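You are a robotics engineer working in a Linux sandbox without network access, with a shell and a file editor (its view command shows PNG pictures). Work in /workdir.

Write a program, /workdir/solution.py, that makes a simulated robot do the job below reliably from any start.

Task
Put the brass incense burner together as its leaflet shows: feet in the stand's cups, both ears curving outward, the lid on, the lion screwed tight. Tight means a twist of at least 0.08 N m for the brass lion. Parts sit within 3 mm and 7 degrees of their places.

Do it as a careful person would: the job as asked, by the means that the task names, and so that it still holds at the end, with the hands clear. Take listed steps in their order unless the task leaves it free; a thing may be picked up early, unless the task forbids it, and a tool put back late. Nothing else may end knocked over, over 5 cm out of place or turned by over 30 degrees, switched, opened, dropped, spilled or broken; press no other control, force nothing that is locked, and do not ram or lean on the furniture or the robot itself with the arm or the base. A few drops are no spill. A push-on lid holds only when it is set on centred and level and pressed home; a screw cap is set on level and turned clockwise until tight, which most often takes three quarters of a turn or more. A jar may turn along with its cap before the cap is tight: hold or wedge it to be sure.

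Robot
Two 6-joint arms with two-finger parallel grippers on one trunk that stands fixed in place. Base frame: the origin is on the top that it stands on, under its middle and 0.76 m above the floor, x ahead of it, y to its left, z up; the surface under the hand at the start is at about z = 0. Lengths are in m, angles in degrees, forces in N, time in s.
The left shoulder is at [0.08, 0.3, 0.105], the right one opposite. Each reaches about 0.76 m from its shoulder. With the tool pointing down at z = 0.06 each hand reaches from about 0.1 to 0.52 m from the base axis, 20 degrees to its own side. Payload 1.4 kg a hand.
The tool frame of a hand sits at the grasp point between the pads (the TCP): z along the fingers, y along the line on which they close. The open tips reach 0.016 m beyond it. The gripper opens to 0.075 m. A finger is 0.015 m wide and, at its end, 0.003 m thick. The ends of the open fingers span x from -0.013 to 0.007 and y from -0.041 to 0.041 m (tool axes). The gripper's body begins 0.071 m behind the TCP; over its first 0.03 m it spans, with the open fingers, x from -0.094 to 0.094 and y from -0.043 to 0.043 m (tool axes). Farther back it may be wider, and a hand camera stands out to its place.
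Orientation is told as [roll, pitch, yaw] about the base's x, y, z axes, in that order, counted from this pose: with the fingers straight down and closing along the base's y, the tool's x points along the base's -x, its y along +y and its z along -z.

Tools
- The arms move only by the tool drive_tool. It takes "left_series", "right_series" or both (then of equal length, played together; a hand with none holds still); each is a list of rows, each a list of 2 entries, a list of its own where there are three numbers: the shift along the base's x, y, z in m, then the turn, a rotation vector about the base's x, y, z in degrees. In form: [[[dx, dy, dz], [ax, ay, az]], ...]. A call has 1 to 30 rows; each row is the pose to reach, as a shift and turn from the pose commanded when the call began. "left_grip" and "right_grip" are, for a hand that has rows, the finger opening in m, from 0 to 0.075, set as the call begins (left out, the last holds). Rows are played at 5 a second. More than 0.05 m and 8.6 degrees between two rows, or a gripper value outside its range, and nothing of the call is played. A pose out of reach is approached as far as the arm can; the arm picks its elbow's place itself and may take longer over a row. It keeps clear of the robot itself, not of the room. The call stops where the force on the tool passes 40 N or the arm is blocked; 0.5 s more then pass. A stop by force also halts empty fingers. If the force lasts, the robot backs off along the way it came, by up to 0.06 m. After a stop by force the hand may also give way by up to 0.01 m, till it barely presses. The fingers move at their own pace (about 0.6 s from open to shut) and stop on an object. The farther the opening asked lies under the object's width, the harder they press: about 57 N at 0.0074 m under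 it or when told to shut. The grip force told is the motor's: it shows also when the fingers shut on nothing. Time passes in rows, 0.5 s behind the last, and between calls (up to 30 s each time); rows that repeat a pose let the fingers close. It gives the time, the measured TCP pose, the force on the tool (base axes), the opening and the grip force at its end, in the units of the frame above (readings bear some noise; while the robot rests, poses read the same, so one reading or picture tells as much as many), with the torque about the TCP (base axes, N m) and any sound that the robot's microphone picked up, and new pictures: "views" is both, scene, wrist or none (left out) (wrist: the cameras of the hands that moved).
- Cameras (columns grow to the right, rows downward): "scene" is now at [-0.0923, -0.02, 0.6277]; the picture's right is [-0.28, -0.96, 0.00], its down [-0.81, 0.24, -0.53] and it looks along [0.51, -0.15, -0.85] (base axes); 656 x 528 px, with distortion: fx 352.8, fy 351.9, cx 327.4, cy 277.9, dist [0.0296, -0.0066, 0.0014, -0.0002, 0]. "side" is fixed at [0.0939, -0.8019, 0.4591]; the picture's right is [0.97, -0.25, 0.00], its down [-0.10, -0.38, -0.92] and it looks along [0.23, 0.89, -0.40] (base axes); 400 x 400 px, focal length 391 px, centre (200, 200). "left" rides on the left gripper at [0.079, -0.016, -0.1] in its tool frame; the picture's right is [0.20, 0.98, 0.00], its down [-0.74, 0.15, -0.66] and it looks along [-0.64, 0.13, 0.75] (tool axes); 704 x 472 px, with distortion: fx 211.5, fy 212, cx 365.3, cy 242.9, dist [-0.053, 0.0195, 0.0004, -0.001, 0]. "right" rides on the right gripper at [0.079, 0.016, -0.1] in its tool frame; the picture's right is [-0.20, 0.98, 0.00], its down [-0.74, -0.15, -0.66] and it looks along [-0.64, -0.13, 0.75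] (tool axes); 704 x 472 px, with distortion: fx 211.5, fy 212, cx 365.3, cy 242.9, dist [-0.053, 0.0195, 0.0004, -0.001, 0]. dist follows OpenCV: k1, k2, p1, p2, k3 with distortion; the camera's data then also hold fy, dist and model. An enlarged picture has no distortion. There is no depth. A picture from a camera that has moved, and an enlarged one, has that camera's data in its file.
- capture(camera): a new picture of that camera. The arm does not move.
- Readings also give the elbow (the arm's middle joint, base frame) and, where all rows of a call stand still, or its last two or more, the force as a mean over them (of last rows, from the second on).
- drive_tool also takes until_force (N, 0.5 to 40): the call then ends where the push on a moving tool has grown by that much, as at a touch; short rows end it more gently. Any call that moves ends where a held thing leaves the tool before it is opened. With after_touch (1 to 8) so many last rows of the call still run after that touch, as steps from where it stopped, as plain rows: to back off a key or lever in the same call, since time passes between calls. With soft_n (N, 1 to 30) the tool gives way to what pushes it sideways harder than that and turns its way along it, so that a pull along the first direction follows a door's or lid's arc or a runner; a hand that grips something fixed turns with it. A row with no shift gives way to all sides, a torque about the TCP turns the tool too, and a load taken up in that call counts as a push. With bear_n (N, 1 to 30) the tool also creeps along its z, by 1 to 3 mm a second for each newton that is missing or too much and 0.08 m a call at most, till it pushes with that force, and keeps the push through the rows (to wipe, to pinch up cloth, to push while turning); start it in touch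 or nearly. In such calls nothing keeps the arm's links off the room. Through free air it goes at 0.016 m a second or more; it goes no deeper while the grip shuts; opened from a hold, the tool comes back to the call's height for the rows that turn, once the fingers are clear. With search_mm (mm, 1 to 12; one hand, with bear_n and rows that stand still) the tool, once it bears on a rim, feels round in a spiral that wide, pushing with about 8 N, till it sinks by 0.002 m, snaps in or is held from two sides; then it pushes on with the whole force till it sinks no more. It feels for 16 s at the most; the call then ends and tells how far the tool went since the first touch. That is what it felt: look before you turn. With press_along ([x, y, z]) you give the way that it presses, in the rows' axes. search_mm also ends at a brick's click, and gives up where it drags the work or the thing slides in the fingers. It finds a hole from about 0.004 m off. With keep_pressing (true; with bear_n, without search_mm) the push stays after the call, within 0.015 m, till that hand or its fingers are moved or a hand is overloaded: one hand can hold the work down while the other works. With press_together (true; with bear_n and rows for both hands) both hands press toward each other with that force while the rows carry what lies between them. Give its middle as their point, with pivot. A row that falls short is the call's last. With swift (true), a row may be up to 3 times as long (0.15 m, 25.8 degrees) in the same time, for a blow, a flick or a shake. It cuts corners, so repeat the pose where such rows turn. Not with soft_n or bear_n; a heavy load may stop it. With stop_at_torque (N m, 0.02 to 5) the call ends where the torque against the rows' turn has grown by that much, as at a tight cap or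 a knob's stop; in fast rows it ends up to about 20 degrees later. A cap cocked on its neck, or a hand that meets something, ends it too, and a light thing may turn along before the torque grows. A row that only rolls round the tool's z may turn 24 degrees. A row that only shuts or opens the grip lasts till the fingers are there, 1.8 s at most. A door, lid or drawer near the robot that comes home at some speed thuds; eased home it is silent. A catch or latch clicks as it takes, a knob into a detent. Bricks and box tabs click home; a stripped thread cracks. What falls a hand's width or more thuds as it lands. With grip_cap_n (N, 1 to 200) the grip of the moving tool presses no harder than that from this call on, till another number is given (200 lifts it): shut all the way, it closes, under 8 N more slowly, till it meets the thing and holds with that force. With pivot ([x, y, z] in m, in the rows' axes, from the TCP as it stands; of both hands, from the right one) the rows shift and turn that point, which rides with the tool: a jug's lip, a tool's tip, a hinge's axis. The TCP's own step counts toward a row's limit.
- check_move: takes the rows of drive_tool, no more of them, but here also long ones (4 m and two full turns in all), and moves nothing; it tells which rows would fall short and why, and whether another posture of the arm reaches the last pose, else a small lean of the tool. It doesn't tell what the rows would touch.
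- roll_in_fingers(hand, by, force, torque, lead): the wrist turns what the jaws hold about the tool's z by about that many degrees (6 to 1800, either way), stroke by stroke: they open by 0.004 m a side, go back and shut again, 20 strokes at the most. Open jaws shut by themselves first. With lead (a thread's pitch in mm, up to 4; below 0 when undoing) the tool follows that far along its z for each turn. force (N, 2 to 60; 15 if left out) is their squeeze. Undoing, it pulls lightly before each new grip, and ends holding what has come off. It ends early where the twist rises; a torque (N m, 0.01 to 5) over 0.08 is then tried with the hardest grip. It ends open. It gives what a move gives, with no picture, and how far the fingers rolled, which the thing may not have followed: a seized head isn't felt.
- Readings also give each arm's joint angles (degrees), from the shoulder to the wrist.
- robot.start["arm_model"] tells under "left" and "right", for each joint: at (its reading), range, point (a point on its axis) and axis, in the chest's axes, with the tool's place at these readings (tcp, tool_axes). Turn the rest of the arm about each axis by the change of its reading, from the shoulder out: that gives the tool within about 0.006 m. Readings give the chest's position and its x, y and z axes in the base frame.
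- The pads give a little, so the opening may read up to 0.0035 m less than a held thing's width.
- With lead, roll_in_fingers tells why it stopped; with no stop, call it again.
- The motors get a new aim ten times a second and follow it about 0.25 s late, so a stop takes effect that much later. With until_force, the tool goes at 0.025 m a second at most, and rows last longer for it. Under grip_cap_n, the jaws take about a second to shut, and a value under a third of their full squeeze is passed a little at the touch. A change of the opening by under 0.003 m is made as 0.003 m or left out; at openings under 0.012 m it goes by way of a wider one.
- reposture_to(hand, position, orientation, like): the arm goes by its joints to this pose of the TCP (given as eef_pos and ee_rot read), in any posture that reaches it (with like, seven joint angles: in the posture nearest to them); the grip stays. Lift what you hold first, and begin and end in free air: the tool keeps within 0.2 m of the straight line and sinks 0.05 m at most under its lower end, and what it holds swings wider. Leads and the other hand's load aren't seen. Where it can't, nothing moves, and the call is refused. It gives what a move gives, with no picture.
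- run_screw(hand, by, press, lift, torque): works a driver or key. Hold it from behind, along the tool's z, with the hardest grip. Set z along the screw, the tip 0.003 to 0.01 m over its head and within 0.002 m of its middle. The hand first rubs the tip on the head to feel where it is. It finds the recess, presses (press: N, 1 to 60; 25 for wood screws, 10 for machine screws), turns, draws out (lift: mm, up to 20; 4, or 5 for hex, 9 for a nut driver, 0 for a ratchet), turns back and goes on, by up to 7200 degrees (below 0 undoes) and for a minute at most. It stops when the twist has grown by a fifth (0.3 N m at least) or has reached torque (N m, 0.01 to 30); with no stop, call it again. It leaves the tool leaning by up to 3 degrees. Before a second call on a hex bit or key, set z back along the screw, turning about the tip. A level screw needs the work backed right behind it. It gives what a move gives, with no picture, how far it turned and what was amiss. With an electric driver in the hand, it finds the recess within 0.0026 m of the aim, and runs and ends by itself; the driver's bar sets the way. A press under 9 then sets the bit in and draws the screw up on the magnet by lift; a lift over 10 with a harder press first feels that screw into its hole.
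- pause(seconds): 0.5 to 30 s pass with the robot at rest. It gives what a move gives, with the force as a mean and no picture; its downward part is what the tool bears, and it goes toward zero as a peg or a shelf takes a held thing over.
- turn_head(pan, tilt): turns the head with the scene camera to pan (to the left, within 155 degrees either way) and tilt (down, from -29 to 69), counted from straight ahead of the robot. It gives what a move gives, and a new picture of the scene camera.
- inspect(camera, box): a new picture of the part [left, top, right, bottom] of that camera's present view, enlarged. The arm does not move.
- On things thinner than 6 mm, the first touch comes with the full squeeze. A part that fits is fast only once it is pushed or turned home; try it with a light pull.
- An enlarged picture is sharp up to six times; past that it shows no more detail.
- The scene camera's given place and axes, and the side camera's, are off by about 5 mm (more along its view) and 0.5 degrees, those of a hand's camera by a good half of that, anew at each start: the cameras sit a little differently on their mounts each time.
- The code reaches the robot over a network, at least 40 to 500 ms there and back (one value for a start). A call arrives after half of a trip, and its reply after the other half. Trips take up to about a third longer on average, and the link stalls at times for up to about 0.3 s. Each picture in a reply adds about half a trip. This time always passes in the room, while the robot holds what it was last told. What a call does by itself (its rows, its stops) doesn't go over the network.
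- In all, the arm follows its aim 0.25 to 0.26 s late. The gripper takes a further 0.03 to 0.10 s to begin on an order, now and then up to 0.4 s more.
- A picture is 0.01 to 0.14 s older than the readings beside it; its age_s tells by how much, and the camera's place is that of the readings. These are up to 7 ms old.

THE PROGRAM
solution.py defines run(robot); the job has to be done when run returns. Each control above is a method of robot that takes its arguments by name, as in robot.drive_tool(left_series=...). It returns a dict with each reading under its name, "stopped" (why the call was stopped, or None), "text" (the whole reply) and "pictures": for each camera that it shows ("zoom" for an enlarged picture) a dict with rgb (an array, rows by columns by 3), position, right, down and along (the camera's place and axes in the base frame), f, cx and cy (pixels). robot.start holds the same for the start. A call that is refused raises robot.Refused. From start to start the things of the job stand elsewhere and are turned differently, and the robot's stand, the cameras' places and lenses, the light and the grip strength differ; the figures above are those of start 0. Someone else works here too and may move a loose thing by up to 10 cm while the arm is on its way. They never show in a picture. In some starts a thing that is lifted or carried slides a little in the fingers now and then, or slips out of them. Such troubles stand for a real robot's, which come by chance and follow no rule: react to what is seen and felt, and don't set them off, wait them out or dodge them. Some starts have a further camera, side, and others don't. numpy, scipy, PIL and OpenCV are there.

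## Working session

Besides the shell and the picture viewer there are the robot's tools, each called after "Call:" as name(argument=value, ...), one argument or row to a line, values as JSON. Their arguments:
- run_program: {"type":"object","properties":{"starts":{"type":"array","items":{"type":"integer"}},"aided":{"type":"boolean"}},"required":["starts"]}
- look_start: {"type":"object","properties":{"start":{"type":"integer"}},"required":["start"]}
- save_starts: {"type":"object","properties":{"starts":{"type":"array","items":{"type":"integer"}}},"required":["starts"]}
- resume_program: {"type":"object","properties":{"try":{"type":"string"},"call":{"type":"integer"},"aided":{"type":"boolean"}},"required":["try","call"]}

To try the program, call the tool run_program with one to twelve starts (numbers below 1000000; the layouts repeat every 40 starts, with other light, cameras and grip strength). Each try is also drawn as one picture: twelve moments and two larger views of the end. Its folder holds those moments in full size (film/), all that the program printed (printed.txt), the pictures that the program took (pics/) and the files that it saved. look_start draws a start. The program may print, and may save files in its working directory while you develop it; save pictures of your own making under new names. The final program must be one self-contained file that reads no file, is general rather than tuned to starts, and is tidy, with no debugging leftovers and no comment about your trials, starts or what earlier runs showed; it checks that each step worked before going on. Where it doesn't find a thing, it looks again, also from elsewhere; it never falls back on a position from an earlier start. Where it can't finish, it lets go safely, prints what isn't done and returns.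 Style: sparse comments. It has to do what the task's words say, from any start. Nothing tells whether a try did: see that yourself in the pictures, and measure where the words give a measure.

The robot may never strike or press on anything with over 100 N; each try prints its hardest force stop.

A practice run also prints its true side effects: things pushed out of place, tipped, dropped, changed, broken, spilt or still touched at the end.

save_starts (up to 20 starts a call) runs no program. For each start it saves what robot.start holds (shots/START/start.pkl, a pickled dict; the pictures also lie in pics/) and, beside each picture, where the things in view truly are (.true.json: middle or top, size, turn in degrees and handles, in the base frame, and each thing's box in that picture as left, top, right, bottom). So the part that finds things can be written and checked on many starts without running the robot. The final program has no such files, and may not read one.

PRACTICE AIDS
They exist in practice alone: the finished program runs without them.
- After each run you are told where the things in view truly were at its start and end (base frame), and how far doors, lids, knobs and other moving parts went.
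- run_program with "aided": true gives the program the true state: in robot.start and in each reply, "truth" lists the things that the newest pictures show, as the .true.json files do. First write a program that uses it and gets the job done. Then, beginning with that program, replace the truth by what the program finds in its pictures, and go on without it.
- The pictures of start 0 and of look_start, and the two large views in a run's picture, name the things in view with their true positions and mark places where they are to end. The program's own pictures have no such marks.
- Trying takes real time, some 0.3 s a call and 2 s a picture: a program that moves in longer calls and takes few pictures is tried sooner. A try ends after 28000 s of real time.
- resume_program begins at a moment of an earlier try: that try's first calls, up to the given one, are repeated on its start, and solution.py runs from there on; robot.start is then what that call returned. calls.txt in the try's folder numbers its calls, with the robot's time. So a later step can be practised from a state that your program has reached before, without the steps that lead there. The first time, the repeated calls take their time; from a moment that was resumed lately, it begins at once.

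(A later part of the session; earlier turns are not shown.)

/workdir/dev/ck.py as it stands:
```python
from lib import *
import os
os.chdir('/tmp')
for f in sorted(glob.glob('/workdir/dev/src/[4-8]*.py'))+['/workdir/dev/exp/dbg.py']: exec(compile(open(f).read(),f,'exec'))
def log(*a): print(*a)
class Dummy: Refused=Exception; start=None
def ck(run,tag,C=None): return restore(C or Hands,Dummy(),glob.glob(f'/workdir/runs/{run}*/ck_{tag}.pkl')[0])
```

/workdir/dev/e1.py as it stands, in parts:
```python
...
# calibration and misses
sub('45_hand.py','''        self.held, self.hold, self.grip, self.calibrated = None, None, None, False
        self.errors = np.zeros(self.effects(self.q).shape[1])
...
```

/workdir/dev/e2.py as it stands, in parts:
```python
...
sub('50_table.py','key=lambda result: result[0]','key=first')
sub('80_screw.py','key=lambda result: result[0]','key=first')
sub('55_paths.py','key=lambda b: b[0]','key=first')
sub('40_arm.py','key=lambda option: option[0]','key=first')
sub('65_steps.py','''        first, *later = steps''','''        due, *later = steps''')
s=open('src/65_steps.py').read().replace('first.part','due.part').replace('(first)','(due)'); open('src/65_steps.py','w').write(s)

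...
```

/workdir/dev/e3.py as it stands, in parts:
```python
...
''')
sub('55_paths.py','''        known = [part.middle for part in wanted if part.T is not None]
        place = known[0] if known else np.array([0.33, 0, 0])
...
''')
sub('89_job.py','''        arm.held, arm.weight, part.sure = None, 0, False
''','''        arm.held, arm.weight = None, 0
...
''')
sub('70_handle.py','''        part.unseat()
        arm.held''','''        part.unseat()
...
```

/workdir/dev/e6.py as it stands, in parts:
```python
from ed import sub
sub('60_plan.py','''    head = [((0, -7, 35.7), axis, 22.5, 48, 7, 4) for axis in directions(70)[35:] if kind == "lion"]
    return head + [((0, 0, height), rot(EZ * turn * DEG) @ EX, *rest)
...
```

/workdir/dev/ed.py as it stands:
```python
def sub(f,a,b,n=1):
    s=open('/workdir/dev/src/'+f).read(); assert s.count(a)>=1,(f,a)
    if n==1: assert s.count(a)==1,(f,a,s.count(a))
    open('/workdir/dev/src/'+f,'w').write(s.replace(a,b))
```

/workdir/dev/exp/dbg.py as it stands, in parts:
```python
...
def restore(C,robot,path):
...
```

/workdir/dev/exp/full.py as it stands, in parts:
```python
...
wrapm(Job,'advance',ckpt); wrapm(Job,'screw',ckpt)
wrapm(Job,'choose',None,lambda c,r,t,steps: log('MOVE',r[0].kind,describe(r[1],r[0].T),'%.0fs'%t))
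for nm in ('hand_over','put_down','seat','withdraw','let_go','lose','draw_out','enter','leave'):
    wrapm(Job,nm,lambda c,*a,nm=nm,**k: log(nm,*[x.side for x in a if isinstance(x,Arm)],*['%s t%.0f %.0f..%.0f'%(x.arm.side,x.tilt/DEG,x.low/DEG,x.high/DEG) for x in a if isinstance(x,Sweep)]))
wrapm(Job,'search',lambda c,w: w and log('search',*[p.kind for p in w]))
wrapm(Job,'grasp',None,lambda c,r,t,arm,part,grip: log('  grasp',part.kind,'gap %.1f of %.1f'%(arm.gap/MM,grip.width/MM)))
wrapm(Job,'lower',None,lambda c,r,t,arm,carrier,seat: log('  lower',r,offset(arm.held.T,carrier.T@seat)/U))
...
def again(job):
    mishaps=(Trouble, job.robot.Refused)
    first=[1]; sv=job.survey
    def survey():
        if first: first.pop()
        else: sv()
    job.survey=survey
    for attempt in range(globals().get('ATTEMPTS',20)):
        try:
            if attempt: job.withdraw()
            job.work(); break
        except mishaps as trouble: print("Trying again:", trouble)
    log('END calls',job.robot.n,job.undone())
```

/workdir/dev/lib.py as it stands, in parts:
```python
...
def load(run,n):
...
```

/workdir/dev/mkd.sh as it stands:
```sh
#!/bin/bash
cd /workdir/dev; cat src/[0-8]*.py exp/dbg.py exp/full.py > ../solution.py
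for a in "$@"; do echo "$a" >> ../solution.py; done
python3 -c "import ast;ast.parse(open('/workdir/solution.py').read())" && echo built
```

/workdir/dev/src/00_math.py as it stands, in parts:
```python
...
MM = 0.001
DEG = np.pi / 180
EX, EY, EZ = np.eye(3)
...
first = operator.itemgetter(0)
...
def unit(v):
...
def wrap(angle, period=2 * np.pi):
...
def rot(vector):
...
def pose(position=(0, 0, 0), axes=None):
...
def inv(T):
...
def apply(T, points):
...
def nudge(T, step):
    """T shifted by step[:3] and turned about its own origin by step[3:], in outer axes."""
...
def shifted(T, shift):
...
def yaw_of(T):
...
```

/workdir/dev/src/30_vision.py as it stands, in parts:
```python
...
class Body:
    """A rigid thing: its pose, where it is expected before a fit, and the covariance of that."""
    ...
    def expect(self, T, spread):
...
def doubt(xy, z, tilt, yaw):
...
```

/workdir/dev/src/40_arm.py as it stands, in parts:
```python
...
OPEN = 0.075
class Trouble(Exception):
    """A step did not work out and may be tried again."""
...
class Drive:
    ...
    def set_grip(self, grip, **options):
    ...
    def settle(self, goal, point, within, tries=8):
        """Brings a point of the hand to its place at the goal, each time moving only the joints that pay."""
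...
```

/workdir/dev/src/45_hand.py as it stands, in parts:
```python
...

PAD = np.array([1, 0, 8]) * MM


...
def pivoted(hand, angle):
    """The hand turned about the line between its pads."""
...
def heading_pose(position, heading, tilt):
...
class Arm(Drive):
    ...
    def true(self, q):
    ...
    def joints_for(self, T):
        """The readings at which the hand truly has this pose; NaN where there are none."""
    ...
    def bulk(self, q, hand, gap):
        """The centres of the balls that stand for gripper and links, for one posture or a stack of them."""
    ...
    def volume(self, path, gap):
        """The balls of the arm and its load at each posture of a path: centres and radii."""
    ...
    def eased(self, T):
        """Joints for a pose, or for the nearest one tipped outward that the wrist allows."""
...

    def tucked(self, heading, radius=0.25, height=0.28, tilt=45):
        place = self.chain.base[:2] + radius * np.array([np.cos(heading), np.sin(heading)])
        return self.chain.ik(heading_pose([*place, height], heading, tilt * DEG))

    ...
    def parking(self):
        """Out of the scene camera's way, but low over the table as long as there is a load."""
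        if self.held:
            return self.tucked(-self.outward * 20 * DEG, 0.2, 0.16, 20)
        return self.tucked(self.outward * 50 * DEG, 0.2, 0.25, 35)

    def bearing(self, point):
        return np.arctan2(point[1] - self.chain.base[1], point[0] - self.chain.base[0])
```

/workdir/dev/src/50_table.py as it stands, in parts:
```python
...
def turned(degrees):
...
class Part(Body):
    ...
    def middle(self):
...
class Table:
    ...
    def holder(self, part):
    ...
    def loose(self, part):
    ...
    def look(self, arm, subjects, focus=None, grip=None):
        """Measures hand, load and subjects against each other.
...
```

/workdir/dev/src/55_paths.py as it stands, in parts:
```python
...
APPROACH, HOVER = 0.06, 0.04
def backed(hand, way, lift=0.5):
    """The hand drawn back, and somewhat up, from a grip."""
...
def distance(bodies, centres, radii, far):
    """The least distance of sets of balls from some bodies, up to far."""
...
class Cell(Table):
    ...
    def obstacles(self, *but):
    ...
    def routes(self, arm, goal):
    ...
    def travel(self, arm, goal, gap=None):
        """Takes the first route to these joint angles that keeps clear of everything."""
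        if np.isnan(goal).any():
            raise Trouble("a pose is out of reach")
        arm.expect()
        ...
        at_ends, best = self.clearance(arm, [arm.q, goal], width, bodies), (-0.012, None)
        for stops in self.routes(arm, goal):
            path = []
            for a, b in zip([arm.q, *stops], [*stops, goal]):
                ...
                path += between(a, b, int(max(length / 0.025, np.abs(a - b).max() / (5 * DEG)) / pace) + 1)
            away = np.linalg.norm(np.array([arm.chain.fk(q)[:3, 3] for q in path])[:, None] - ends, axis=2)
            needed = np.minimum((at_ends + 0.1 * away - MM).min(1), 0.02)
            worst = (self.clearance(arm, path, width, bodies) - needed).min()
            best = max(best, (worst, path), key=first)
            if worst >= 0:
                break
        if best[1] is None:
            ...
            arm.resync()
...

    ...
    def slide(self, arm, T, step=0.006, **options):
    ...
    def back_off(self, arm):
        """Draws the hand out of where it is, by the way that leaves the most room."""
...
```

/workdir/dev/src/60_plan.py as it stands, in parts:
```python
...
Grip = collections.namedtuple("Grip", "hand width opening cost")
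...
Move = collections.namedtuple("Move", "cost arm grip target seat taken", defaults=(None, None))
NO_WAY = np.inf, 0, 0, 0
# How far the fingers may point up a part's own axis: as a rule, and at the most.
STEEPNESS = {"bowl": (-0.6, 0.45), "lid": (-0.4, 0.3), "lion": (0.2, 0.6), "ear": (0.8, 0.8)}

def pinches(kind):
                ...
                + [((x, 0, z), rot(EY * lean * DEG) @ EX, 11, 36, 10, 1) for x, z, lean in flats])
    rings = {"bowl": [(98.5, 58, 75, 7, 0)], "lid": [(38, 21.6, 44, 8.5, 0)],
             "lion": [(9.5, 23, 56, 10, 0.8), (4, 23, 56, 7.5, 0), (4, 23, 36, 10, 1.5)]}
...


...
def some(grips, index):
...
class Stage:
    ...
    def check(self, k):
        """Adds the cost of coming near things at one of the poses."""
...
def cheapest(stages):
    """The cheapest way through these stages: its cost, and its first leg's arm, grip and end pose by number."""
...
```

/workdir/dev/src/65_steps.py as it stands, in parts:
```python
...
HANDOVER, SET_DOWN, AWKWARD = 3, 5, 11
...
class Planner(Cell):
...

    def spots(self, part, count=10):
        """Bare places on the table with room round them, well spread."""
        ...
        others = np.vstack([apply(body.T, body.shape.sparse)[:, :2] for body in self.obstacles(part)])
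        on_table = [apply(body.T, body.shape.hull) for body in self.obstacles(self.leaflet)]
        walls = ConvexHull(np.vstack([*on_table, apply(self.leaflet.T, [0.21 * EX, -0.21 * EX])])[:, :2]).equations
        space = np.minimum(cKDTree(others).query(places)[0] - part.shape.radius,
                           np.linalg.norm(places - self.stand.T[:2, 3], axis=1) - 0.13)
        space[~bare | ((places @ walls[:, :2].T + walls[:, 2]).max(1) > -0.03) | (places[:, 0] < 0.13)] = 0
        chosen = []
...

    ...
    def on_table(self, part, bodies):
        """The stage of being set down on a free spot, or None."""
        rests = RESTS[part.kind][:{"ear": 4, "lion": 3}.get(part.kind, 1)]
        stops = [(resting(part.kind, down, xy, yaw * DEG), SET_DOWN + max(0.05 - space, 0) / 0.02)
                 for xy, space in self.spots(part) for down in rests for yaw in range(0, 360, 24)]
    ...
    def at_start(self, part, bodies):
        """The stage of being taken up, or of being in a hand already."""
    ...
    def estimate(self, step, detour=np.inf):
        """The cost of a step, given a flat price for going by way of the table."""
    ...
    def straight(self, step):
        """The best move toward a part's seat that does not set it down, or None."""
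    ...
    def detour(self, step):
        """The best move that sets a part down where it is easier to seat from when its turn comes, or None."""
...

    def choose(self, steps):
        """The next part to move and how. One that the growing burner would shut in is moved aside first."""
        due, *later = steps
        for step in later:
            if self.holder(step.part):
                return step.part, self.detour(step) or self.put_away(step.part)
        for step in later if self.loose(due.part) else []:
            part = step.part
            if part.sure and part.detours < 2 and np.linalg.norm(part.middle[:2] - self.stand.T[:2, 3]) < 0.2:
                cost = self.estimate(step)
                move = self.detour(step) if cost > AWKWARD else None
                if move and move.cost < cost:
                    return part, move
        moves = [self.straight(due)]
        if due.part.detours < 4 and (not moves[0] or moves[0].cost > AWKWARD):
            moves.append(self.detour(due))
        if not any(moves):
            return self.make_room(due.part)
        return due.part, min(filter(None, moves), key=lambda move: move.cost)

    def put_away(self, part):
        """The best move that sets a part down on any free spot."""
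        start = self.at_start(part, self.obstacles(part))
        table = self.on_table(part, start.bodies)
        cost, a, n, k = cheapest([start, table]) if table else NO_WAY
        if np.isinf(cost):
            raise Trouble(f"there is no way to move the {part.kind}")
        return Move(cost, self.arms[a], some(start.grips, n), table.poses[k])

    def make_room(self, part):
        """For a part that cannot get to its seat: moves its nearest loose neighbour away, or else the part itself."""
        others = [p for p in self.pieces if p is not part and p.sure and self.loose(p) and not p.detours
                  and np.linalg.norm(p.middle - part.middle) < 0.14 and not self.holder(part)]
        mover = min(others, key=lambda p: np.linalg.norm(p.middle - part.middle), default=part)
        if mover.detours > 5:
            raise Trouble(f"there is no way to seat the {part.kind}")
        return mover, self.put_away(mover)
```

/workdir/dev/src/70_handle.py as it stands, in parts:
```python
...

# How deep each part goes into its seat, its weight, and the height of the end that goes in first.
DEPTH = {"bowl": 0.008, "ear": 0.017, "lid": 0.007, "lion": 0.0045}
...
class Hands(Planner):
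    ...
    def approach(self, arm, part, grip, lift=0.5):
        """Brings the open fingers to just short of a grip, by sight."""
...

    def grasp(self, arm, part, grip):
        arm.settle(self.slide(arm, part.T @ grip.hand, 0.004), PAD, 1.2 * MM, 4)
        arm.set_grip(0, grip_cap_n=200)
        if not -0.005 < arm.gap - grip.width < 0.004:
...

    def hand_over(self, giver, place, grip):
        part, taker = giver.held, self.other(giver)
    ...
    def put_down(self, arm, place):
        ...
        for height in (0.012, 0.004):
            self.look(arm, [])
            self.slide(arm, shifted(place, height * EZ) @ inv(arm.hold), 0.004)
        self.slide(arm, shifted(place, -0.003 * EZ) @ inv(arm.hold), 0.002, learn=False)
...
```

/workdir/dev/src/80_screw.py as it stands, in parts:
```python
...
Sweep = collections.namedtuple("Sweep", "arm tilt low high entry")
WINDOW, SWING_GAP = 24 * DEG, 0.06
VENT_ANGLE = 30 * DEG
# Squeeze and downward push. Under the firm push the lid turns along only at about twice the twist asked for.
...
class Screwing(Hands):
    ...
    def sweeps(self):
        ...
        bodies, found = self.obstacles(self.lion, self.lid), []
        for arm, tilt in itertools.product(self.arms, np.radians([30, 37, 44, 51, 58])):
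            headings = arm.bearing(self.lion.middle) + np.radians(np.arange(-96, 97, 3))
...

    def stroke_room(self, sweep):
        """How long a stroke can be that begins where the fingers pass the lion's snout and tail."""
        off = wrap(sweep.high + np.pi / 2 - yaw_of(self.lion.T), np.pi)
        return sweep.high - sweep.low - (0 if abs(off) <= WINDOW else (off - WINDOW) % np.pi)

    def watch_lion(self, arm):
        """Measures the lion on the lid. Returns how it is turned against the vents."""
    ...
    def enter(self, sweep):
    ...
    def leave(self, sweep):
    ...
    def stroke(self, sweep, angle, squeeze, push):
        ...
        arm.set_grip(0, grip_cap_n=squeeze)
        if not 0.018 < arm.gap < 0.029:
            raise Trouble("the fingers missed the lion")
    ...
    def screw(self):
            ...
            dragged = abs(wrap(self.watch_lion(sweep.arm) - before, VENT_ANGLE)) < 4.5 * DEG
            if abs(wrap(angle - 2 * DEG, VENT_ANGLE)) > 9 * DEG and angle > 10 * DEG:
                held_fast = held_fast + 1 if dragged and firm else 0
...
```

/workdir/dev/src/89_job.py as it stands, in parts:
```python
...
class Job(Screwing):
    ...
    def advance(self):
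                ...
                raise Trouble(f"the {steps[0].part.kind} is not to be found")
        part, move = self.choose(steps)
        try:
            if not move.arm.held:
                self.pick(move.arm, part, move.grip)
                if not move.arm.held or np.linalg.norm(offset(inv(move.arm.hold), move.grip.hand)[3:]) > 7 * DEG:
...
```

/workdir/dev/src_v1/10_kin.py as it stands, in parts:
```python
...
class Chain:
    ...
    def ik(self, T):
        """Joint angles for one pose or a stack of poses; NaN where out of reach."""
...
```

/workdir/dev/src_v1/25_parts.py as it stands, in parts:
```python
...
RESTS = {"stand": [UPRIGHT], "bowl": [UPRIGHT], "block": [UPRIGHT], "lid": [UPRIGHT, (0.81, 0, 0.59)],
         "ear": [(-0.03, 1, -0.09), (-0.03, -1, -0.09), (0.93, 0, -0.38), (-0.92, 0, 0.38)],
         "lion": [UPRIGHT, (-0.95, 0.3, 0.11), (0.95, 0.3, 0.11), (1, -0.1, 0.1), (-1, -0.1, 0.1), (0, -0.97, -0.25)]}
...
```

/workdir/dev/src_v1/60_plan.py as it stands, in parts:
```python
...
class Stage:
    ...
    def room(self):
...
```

```bash
cd /workdir/dev; cat > e7.py <<'E'
from ed import sub
# lid rim pinch
sub('60_plan.py','''"lid": [(38, 21.6, 44, 8.5, 0)],''','''"lid": [(38, 21.6, 44, 8.5, 0), (7.5, 68, 75, 10, 4)],''')
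sub('60_plan.py','"lid": (-0.4, 0.3)','"lid": (-0.4, 0.8)')
sub('65_steps.py','''        rests = RESTS[part.kind][:{"ear": 4, "lion": 3}.get(part.kind, 1)]
''','''        rests = RESTS[part.kind][:{"ear": 4, "lion": 3}.get(part.kind, 1 if part.T[2, 2] > 0 else 2)]
''')
# level carrying
sub('45_hand.py','''    def tucked(self''','''    def leaning(self, q):
        """The turn that would set the load upright."""
        up = (self.true(q) @ self.hold)[:3, 2]
        return unit(np.cross(up, EZ)) * np.arccos(min(up[2], 1))

    def levelled(self, path):
        """A path bent so that the load stays as upright as the joints allow."""
        bent = []
        for q in path[:-1]:
            hand, turn = self.true(q), self.leaning(q)
            options = (self.joints_for(nudge(hand, np.r_[0, 0, 0, share * turn])) for share in np.arange(1, 0, -0.1))
            bent.append(next((option for option in options if self.chain.room(option) > DEG), q))
        bent.append(path[-1])
        return bent if np.abs(np.diff([self.q, *bent], axis=0)).max() < 20 * DEG else path

    def tucked(self''')
sub('55_paths.py','''        for stops in self.routes(arm, goal):
''','''        level = arm.held is self.bowl and np.linalg.norm(arm.leaning(goal)) < 15 * DEG
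        for stops in self.routes(arm, goal):
''')
sub('55_paths.py','''            away = np''','''            path = arm.levelled(path) if level else path
            away = np''')
sub('55_paths.py','''            best = max(best, (worst, path), key=first)
''','''            if level:
                worst = min(worst, 0.005 * (15 * DEG - max(np.linalg.norm(arm.leaning(q)) for q in path)))
            best = max(best, (worst, path), key=first)
''')
sub('45_hand.py','''        """Out of the scene camera's way, but low over the table as long as there is a load."""
        if self.held:
            return self.tucked(-self.outward * 20 * DEG, 0.2, 0.16, 20)
        return self.tucked(self.outward * 50 * DEG, 0.2, 0.25, 35)
''','''        """Out of the scene camera's way, but low over the table as long as there is a load."""
        if not self.held:
            return self.tucked(self.outward * 50 * DEG, 0.2, 0.25, 35)
        if self.held.kind != "bowl":
            return self.tucked(-self.outward * 20 * DEG, 0.2, 0.16, 20)
        low = self.true(self.tucked(-self.outward * 20 * DEG, 0.25, 0.16, 20))
        up = self.hold[:3, 2]
        return self.eased(pose(low[:3, 3], low[:3, :3] @ rot(EY * (np.arctan2(-up[0], -up[2]) * -1 + 0)))) 
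''') if 0 else None
# planning fallbacks
s=open('src/65_steps.py').read()
i=s.index('    def choose(self')
s=s[:i]+'''    def choose(self, steps):
        """The next part to move and how, if there is a way. One that the growing burner would shut in goes first."""
        due, *later = steps
        for step in steps:
            arm = self.holder(step.part)
            if arm and arm.misses > 2:
                return step.part, self.put_away(step.part)
            if arm and step is not due:
                return step.part, self.detour(step) or self.put_away(step.part)
        for step in later if self.loose(due.part) else []:
            part = step.part
            if part.sure and part.detours < 2 and np.linalg.norm(part.middle[:2] - self.stand.T[:2, 3]) < 0.2:
                cost = self.estimate(step)
                move = self.detour(step) if cost > AWKWARD else None
                if move and move.cost < cost:
                    return part, move
        moves = [self.straight(due)]
        if due.part.detours < 6 and (not moves[0] or moves[0].cost > AWKWARD):
            moves.append(self.detour(due))
        if not any(moves):
            return self.make_room(due.part)
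        return due.part, min(filter(None, moves), key=first)

    def put_away(self, part):
        """The best move that sets a part down on any free spot, if need be just as it hangs in the hand."""
        start, arm = self.at_start(part, self.obstacles(part)), self.holder(part)
        table = self.on_table(part, start.bodies)
        cost, a, n, k = cheapest([start, table]) if table else NO_WAY
        if np.isfinite(cost):
            return Move(cost, self.arms[a], some(start.grips, n), table.poses[k])
        for xy, _ in self.spots(part) if arm else []:
            q = arm.eased(heading_pose([*xy, 0.08], arm.bearing(xy), 15 * DEG))
            if not np.isnan(q).any():
                centres, radii = arm.volume([q], OPEN)
                lowest = (centres[0, :, 2] - radii).min()
                return Move(0, arm, arm.grip, shifted(arm.true(q) @ arm.hold, (0.005 - lowest) * EZ))

    def make_room(self, part):
        """For a part that cannot get to its seat: moves a loose neighbour away, or else the part itself."""
        others = [p for p in self.pieces if p is not part and p.sure and self.loose(p) and not p.detours
                  and np.linalg.norm(p.middle - part.middle) < 0.14 and not self.holder(part)]
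        for mover in [*sorted(others, key=lambda p: np.linalg.norm(p.middle - part.middle)), part]:
            if move := self.put_away(mover):
                return mover, move
        return part, None

    def righting(self):
        """A move that takes the toppled bowl by the neck and lifts it till it hangs, or None."""
        bowl = self.bowl
        start = self.at_start(bowl, self.obstacles(bowl))
        start.check(0)
        hands = bowl.T @ start.grips.hand
        slopes = np.abs(hands[:, 2, 1])
        costs = np.where(slopes < 0.55, start.costs[:, 0] + 15 * slopes, np.inf)
        hanging = [*apply(bowl.T, 0.035 * EZ)[:2], apply(bowl.T, bowl.shape.hull)[:, 2].min() + 0.125]
        for a, n in sorted(np.argwhere(np.isfinite(costs)), key=lambda index: costs[tuple(index)]):
            for angle in sorted(range(-48, 49, 12), key=abs):
                T = pivoted(hands[n], angle * DEG)
                T = shifted(T, hanging - apply(T, PAD))
                if T[2, 2] < -0.65 and np.isfinite(self.arms[a].strain(self.arms[a].joints_for(T))):
                    return Move(costs[a, n], self.arms[a], some(start.grips, n), T)

    def shoving(self, part):
        """The best way to push a part toward open table with the shut fingertips: arm, pose of the hand and push."""
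        bodies, cloud, options = self.obstacles(part), apply(part.T, part.shape.sparse), []
        itself, cramped = [Body(part.T, part.shape)], distance(bodies, cloud[None], 0, 0.06)[0]
        for way in (rot(EZ * turn * DEG) @ EX for turn in range(0, 360, 20)):
            space = distance(bodies, cloud + np.multiply.outer([0.015, 0.03, 0.05], way)[:, None], 0, 0.06)
            end = part.middle + 0.05 * way
            if space.min() < min(cramped, 0.004) or not self.on_the_table(end[None, :2])[0]:
                continue
            tip = [*(part.middle + way * (((cloud - part.middle) @ way).min() - 0.012))[:2], 0.008]
            appeal = 100 * space[-1] - 20 * np.linalg.norm(end[:2] - [0.27, np.sign(end[1]) * 0.15])
            for arm in self.arms:
                hands = np.array([heading_pose(tip, arm.bearing(tip) + swing * DEG, tilt * DEG) @ turned(roll)
                                  @ pose(-FINGERTIP) for swing in range(-80, 81, 20) for tilt in range(5, 66, 15)
                                  for roll in (-60, 0, 60)])
                ways = np.stack([backed(hands, APPROACH), backed(hands, 0.025), hands,
                                 shifted(hands, 0.03 * way), shifted(hands, 0.06 * way)], 1)
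                strain = arm.strain(arm.chain.ik(ways)).max(1)
                ways, strain = ways[np.isfinite(strain)], strain[np.isfinite(strain)]
                if len(ways):
                    centres = arm.bulk(arm.chain.ik(ways), ways, 0.002)
                    spare = np.min([distance(bodies, centres, arm.radii, 0.012).min(1),
                                    distance(itself, centres[:, :3], arm.radii, 0.012).min(1),
                                    (centres[..., 2] - arm.radii).min((1, 2)) + 0.004], 0)
                    scores = np.where(spare > 0.003, appeal - strain + 300 * spare, -np.inf)
                    options.append((scores.max(), arm, ways[scores.argmax(), 2], 0.06 * way))
        score, *shove = max(options, key=first, default=[-np.inf])
        if np.isinf(score):
            raise Trouble(f"there is no way to move the {part.kind}")
        return shove
'''
open('src/65_steps.py','w').write(s)
sub('65_steps.py','''    def spots(self, part, count=10):''','''    def on_the_table(self, places):
        """Which places lie well among the things that stand on the table, and so are safe from its edges."""
        things = [apply(body.T, body.shape.hull) for body in self.obstacles(self.leaflet)]
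        walls = ConvexHull(np.vstack([*things, apply(self.leaflet.T, [0.21 * EX, -0.21 * EX])])[:, :2]).equations
        return (places @ walls[:, :2].T + walls[:, 2]).max(1) < -0.03

    def spots(self, part, count=10):''')
sub('65_steps.py','''        on_table = [apply(body.T, body.shape.hull) for body in self.obstacles(self.leaflet)]
        walls = ConvexHull(np.vstack([*on_table, apply(self.leaflet.T, [0.21 * EX, -0.21 * EX])])[:, :2]).equations
        space''','''        space''')
sub('65_steps.py','''((places @ walls[:, :2].T + walls[:, 2]).max(1) > -0.03)''','''~self.on_the_table(places)''')
sub('45_hand.py','PAD = np.array([1, 0, 8]) * MM\n','PAD, FINGERTIP = np.array([[1, 0, 8], [2, 0, 13]]) * MM\n')

sub('70_handle.py','''TIP = {''','''SQUEEZE = {"bowl": 40, "ear": 200, "lid": 25, "lion": 25}
TIP = {''')
sub('70_handle.py','''# How deep each part goes into its seat, its weight, and the height of the end that goes in first.''','''# How deep each part goes into its seat, its weight, the grip on it, and the height of the end that goes in first.''')
sub('70_handle.py','''    def grasp(self, arm, part, grip):''','''    def grasp(self, arm, part, grip, squeeze=None):''')
sub('70_handle.py','arm.set_grip(0, grip_cap_n=200)','arm.set_grip(0, grip_cap_n=squeeze or SQUEEZE[part.kind])')
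sub('70_handle.py','''    def hand_over(self''','''    def stand_up(self, arm, grip, hanging):
        """Lifts the toppled bowl in so light a grip that it swings upright."""
        self.approach(arm, self.bowl, grip)
        self.grasp(arm, self.bowl, grip, 12)
        self.slide(arm, hanging, 0.004, learn=False)
        arm.set_grip(0, grip_cap_n=SQUEEZE["bowl"])
        arm.hold = max((pivoted(np.eye(4), angle * DEG) @ arm.hold for angle in range(0, 360, 3)),
                       key=lambda hold: (hanging @ hold)[2, 2])
        arm.weight_at = apply(arm.hold, self.bowl.shape.middle)
        self.look(arm, [], grip=doubt(2, 2, 6, 6))

    def shove(self, part, arm, hand, push):
        grip = Grip(inv(part.T) @ hand, 0, 0.002, 0)
        self.approach(arm, part, grip)
        start = shifted(hand, (part.T @ grip.hand - hand)[:3, 3] * [1, 1, 0])
        arm.settle(self.slide(arm, start, 0.004), FINGERTIP, 1.5 * MM, 3)
        self.slide(arm, shifted(start, push), 0.004, learn=False)
        part.T, part.sure, part.astray, part.last_place = None, False, True, part.middle + push
        self.back_off(arm)

    def hand_over(self''')
sub('70_handle.py','''            self.look(arm, [])
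            self.slide(arm, shifted(place, height''','''            if arm.misses < 3:
                self.look(arm, [])
            self.slide(arm, shifted(place, height''')
sub('89_job.py','''        part, move = self.choose(steps)
        try:
            if not move.arm.held:
''','''        toppled = not self.bowl.home and not self.holder(self.bowl) and self.bowl.T[2, 2] < 0.96
        part, move = (self.bowl, self.righting()) if toppled else self.choose(steps)
        if not move:
            return self.shove(part, *self.shoving(part))
        try:
            if toppled:
                return self.stand_up(move.arm, move.grip, move.target)
            if not move.arm.held:
''')
# screw window
sub('80_screw.py','''    def stroke_room(self, sweep):
        """How long a stroke can be that begins where the fingers pass the lion's snout and tail."""
        off = wrap(sweep.high + np.pi / 2 - yaw_of(self.lion.T), np.pi)
        return sweep.high - sweep.low - (0 if abs(off) <= WINDOW else (off - WINDOW) % np.pi)
''','''    def stroke_room(self, sweep, window=WINDOW):
        """How long a stroke can be that begins where the fingers pass the lion's snout and tail."""
        off = wrap(sweep.high + np.pi / 2 - yaw_of(self.lion.T), np.pi)
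        return sweep.high - sweep.low - (0 if abs(off) <= window else (off - window) % np.pi)
''')
E
python3 e7.py; grep -n "def screw" -A32 src/80_screw.py | head -5
```

```text
122:    def screw(self):
123-        """Turns the lion down till, pressed firmly, it twice takes the lid along instead of turning on it."""
124-        sweeps, sweep, firm, held_fast = self.sweeps(), None, False, 0
125-        for _ in range(70):
126-            if not sweep or self.stroke_room(sweep) < 14 * DEG:
```

```bash
cd /workdir/dev; cat > e8.py <<'E'
from ed import sub
sub('80_screw.py','def stroke_room(self, sweep, window=WINDOW):','def stroke_room(self, sweep, window):')
sub('80_screw.py','WINDOW, SWING_GAP = 24 * DEG, 0.06\n','''SWING_GAP = 0.06
# How far off the lion's length the fingers may shut. Beyond the first angle they nudge its snout round.
WINDOWS = np.radians([24, 38, 55])
''')
sub('80_screw.py','''    def watch_lion(self, arm):''','''    def next_sweep(self, sweeps, present):
        for window in WINDOWS:
            rooms = {sweep: room for sweep in sweeps if (room := self.stroke_room(sweep, window)) > 14 * DEG}
            if rooms:
                return max(rooms, key=lambda s: 9 * (s is present) + min(rooms[s], 40 * DEG) + 0.3 * (s.high - s.low)), window
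        raise Trouble("no hand can turn the lion")

    def watch_lion(self, arm):''')
sub('80_screw.py','''            if not sweep or self.stroke_room(sweep) < 14 * DEG:
                best = max(sweeps, key=lambda s: min(self.stroke_room(s), 40 * DEG) + 0.3 * (s.high - s.low), default=None)
                if not best or self.stroke_room(best) < 4 * DEG:
                    raise Trouble("no hand can turn the lion")
                if best is not sweep:
                    if sweep:
                        self.leave(sweep)
                    self.enter(best)
                sweep = best
            room = max(self.stroke_room(sweep), 0)
''','''            best, window = self.next_sweep(sweeps, sweep)
            if best is not sweep:
                if sweep:
                    self.leave(sweep)
                self.enter(best)
            sweep, room = best, max(self.stroke_room(best, window), 0)
''')
sub('80_screw.py','''> 9 * DEG and angle > 10 * DEG:''','''> 9 * DEG and angle > 10 * DEG and window == WINDOWS[0]:''')
sub('80_screw.py','0.018 < arm.gap < 0.029','0.018 < arm.gap < 0.042')
sub('80_screw.py','np.radians([30, 37, 44, 51, 58])','np.radians([23, 30, 37, 44, 51, 58])')
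E
python3 e8.py; sed -i "s/for nm in ('hand_over',/for nm in ('stand_up','shove','find_load','calibrate','hand_over',/; s/lambda c,r,t,steps: log('MOVE',r\[0\].kind,describe(r\[1\],r\[0\].T)/lambda c,r,t,steps: log('MOVE',r[0].kind,describe(r[1],r[0].T) if r[1] else 'none - -'/; s/lambda c,r,t,arm,part,grip: log('  grasp'/lambda c,r,t,arm,part,grip,*a: log('  grasp'/" exp/full.py
sed -i "s/    def survey():\$/    def survey():/; s/        if first: first.pop()/        if once: once.pop()/; s/first=\[1\]; sv=job.survey/once=[1] if not globals().get('SURVEY') else []; sv=job.survey/" exp/full.py
cat > t45.py <<'E'
from ck import *
for r in ('026_start7','026_start2'):
    c=restore(Job,Dummy(),f'/tmp/ck_{r}.pkl')
    for a in c.arms: a.expect()
    t=time.time(); m=c.righting(); print(r,m and (m.cost,m.arm.side,(c.bowl.T@m.grip.hand)[:3,:3].T*10,m.target[:3,2:].T*100),time.time()-t)
    t=time.time(); s=c.shoving(c.bowl); print(s[0].side,s[1][:3,2:].T*100,s[2]*100,time.time()-t)
E
export OMP_NUM_THREADS=1 OPENBLAS_NUM_THREADS=1; python3 t45.py
```

```text
026_start7 (np.float64(3.5046377817584835), 'right', array([[-9.5, -0.7, -3. ],
       [-0.9,  9.9,  0.8],
       [ 2.9,  1. , -9.5]]), array([[ 29. ,  10. , -95.2],
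       [ 30.6, -31.8,  13.3]])) 0.2467207908630371
right [[  8.3  -2.5 -99.6]
 [ 32.7 -38.    2.1]] [-3.   5.2  0. ] 1.4172911643981934
026_start2 (np.float64(1.934200401534996), 'left', array([[ 6.5,  4.7, -6. ],
       [ 6.5, -7.6,  1.1],
       [-4. , -4.6, -7.9]]), array([[-40.1, -45.8, -79.4],
       [ 16.2, -17.8,  13.1]])) 0.032555341720581055
left [[-12.3 -75.6 -64.3]
 [ 14.3 -11.3   1.7]] [ 1.  -5.9  0. ] 1.4950237274169922
```

```bash
cd /workdir/dev; mkdir -p cks; cp /tmp/ck_026_start*.pkl cks/; ./mkd.sh ATTEMPTS=5 "RESUME='/workdir/dev/cks/ck_026_start7.pkl'"
```

```text
built
```

Call:
resume_program(
  try="026_start7",
  call=49,
  aided=true,
)

```text
start 7: the program ran to its end; ended at 1205 s after 606 calls; force stops 0; side effects: none; picture: runs/032_start7/film.png
truly, at the start (base frame, m): burner stand middle [0.347, -0.005, 0.017], turned -41.0 degrees; burner bowl middle [0.353, -0.262, 0.052], turned -42.0 degrees; burner lid middle [0.257, 0.103, 0.025], turned -105.0 degrees; burner ear middle [0.471, -0.135, 0.053], turned 70.0 degrees; burner ear middle [0.179, -0.004, 0.012], turned -54.0 degrees; brass lion middle [0.219, -0.089, 0.01], turned -31.0 degrees; wooden ear block middle [0.499, -0.161, 0.014], turned -20.0 degrees; burner leaflet middle [0.522, 0.112, 0.133], turned -45.0 degrees; sweets box leaflet middle [0.637, 0.326, 0.133], turned 135.0 degrees; lotus seed dish middle [0.612, 0.562, 0.023], turned 145.0 degrees; dining chair middle [0.526, -0.313, -0.342], turned -132.0 degrees
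truly, at the end (base frame, m): burner stand middle [0.347, -0.005, 0.017], turned -41.0 degrees; burner bowl middle [0.347, -0.005, 0.078], turned -162.0 degrees; burner lid middle [0.348, -0.005, 0.148], turned 146.0 degrees; burner ear middle [0.416, 0.017, 0.128], turned 18.0 degrees; burner ear middle [0.278, -0.027, 0.128], turned -162.0 degrees; brass lion middle [0.348, -0.003, 0.189], turned 2.0 degrees; fish sauce bottle cap middle [-0.12, -0.163, 0.264], turned 155.0 degrees; fish sauce bottle middle [-0.12, -0.163, 0.134], turned 155.0 degrees
Trying again: stopped in row 5 (right hand): the held thing left the tool; the commanded pose is now the measured one
```

```bash
cd /workdir/dev; python3 summ.py 032; head -24 ../runs/032*/log.txt | sed 's/hand \[.*subj \[[^]]*\]//' | cut -c1-160;  ./mkd.sh ATTEMPTS=5 "RESUME='/workdir/dev/cks/ck_026_start2.pkl'"
```

```text
== 032_start7 1204 END calls 659 [] strokes 15 enters 1
    bowl6.2rD lion6.3rD bowl0.1l ear0.3r ear2.3r ear5.2lP ear0.2r lid0.1r lion0.8l
    148 look 3 r ok x29 bowl:0.73/0.70 hold [-41.5, -0.5, 4.3, -0.1, -24.4, -2.3]
     467 TROUBLE stopped in row 5 (right hand): the held thing left the tool @ play<follow<travel
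     741   lower False [ 0.4 -0.6  3.9 -1.  -1.5 -0.4]
 107 checkpoint 51 call 53
 107 stand_up right
 131  look 1 r ok x2 bowl:0.70/0.73  0.2s
 135  look 2 r ok x1 bowl:0.63/0.71  0.1s
 140    shut right 57.1 16.2
 140   grasp bowl gap 57.1 of 58.0
 148    shut right 56.8 32.1
 148 find_load right
 148  look 3 r ok x29 bowl:0.73/0.70  hold [-41.5  -0.5   4.3  -0.1 -24.4  -2.3] 1.7s
 148 checkpoint 52 call 68
 148 MOVE bowl 6.2 r w58 z98 t12>-12 DOWN [ 28. -23.] 1s
 148 put_down right
 164    carried gap 56.8
 164  look 4 r ok x1 bowl:0.73/0.63  hold [ 0.  0. -0.  0.  0. -0.] 0.2s
 167  look 5 r ok x1 bowl:0.72/0.66  hold [-0. -0.  0. -0.  0.  0.] 0.2s
 183 overview 0.5s stand [352.1  -5.9  17.2] d[ -0.   0. -10.] bowl [ 279.7 -231.6   52.1] d[  0.   0. -10.] lid [263.5 103.7  24.9] d[  0.   0. -10.] block [ 5
 183 checkpoint 53 call 85
 183 MOVE lion 6.3 r w23 z4 t4>4 DOWN [ 14. -13.] 11s
 206  look 6 r ok x1 lion:0.74/0.66  0.1s
 208  look 7 r ok x1 lion:0.73/0.73  0.1s
 216    shut right 22.0 21.1
 216   grasp lion gap 22.0 of 23.0
 220  look 8 r ok x1 lion:0.74/0.72  hold [ 0.  -0.1 -0.3 -4.  -1.   0.7] 0.1s
 220 put_down right
built
```

Call:
resume_program(
  try="026_start2",
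  call=77,
  aided=true,
)

```text
start 2: the program ran to its end; ended at 1354 s after 538 calls; force stops 0; side effects: none; picture: runs/033_start2/film.png
truly, at the start (base frame, m): burner stand middle [0.31, -0.11, 0.017], turned -90.0 degrees; burner bowl middle [0.147, -0.183, 0.052], turned -92.0 degrees; burner lid middle [0.39, 0.0, 0.025], turned -90.0 degrees; burner ear middle [0.326, 0.076, 0.012], turned 11.0 degrees; burner ear middle [0.293, -0.335, 0.053], turned -9.0 degrees; brass lion middle [0.217, 0.018, 0.01], turned -130.0 degrees; wooden ear block middle [0.284, -0.298, 0.014], turned -99.0 degrees; burner leaflet middle [0.549, -0.14, 0.133], turned -90.0 degrees
truly, at the end (base frame, m): burner stand middle [0.31, -0.11, 0.017], turned -90.0 degrees; burner bowl middle [0.31, -0.11, 0.078], turned -91.0 degrees; burner lid middle [0.309, -0.109, 0.148], turned -174.0 degrees; burner ear middle [0.309, -0.182, 0.128], turned -91.0 degrees; burner ear middle [0.311, -0.037, 0.128], turned 89.0 degrees; brass lion middle [0.308, -0.108, 0.189], turned 37.0 degrees; wooden ear block middle [0.283, -0.298, 0.014], turned -99.0 degrees; fish sauce bottle cap middle [-0.1, 0.12, 0.264], turned 110.0 degrees
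```

```bash
cd /workdir/dev; python3 summ.py 033; head -24 ../runs/033*/log.txt | sed 's/hand \[.*subj \[[^]]*\]//' | cut -c1-160
```

```text
== 033_start2 1352 END calls 619 [] strokes 15 enters 1
    bowl0.3l ear12.0lD ear5.9rP ear0.1l ear1.2r lid0.2l lion2.6l
    262 look 3 l ok x1 bowl:0.57/0.52 hold [4.4, 0.0, 2.7, 3.9, 0.8, 4.9]
     853   lower False [ 1.3 -0.6  4.3 -1.5 -0.8 -0.1]
 203 checkpoint 51 call 81
 203 stand_up left
 237  look 1 l ok x2 bowl:0.51/0.55  0.4s
 241  look 2 l ok x1 bowl:0.51/0.43  0.2s
 256    shut left 57.7 14.9
 256   grasp bowl gap 57.7 of 58.0
 262    shut left 56.7 39.8
 262  look 3 l ok x1 bowl:0.57/0.52  hold [4.4 0.  2.7 3.9 0.8 4.9] 0.2s
 262 checkpoint 52 call 98
 262 MOVE bowl 0.3 l w58 z98 t40>44 0s
 262 seat left
 276    carried gap 56.7
 276  look 4 l ok x1 stand:0.71/0.77 bowl:0.59/0.65  hold [-0.   0.   0.1 -0.   0.   0.1] 0.2s
 287  look 5 l ok x1 stand:0.63/0.75 bowl:0.57/0.65  hold [-0.2  0.3  0.  -0.1 -0.1  0.1] 0.3s
 296  look 6 l ok x1 stand:0.60/0.75 bowl:0.57/0.64  hold [-0.1 -0.1 -0.1  0.  -0.1 -0. ] 0.2s
 305  look 7 l ok x1 stand:0.66/0.75 bowl:0.57/0.64  hold [-0.  0.  0. -0. -0.  0.] 0.3s
 314  look 8 l ok x1 stand:0.62/0.76 bowl:0.56/0.65  hold [-0.1 -0.1  0.1  0.1 -0.  -0. ] 0.2s
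 323   align [ 0.8 -1.   0.8 -0.1  0.   0.3]
 334  look 9 l ok x1 stand:0.61/0.76 bowl:0.57/0.64  hold [ 0.4  0.2 -0.5 -0.1  0.3  0.1] 0.3s
 334   lower True [-0.1  0.4  0.1  0.1 -0.1 -0.1]
 342  look 10 l ok x1 bowl:0.66/0.65 stand:0.56/0.75  0.3s
 342   sit bowl True [ 0.3  0.2 -0.3  0.  -0.2  0. ]
 350 overview 0.5s stand [ 318.2 -101.    17.2] d[ -0.  -0. -10.] bowl [ 317.8 -101.    78.6] d[  0.   0. -10.] lid [398.5   9.6  25. ] d[  0.   0. -10.] block 
 350 checkpoint 53 call 147
```

```bash
cd /workdir/dev; ./mkd.sh ATTEMPTS=9
```

```text
built
```

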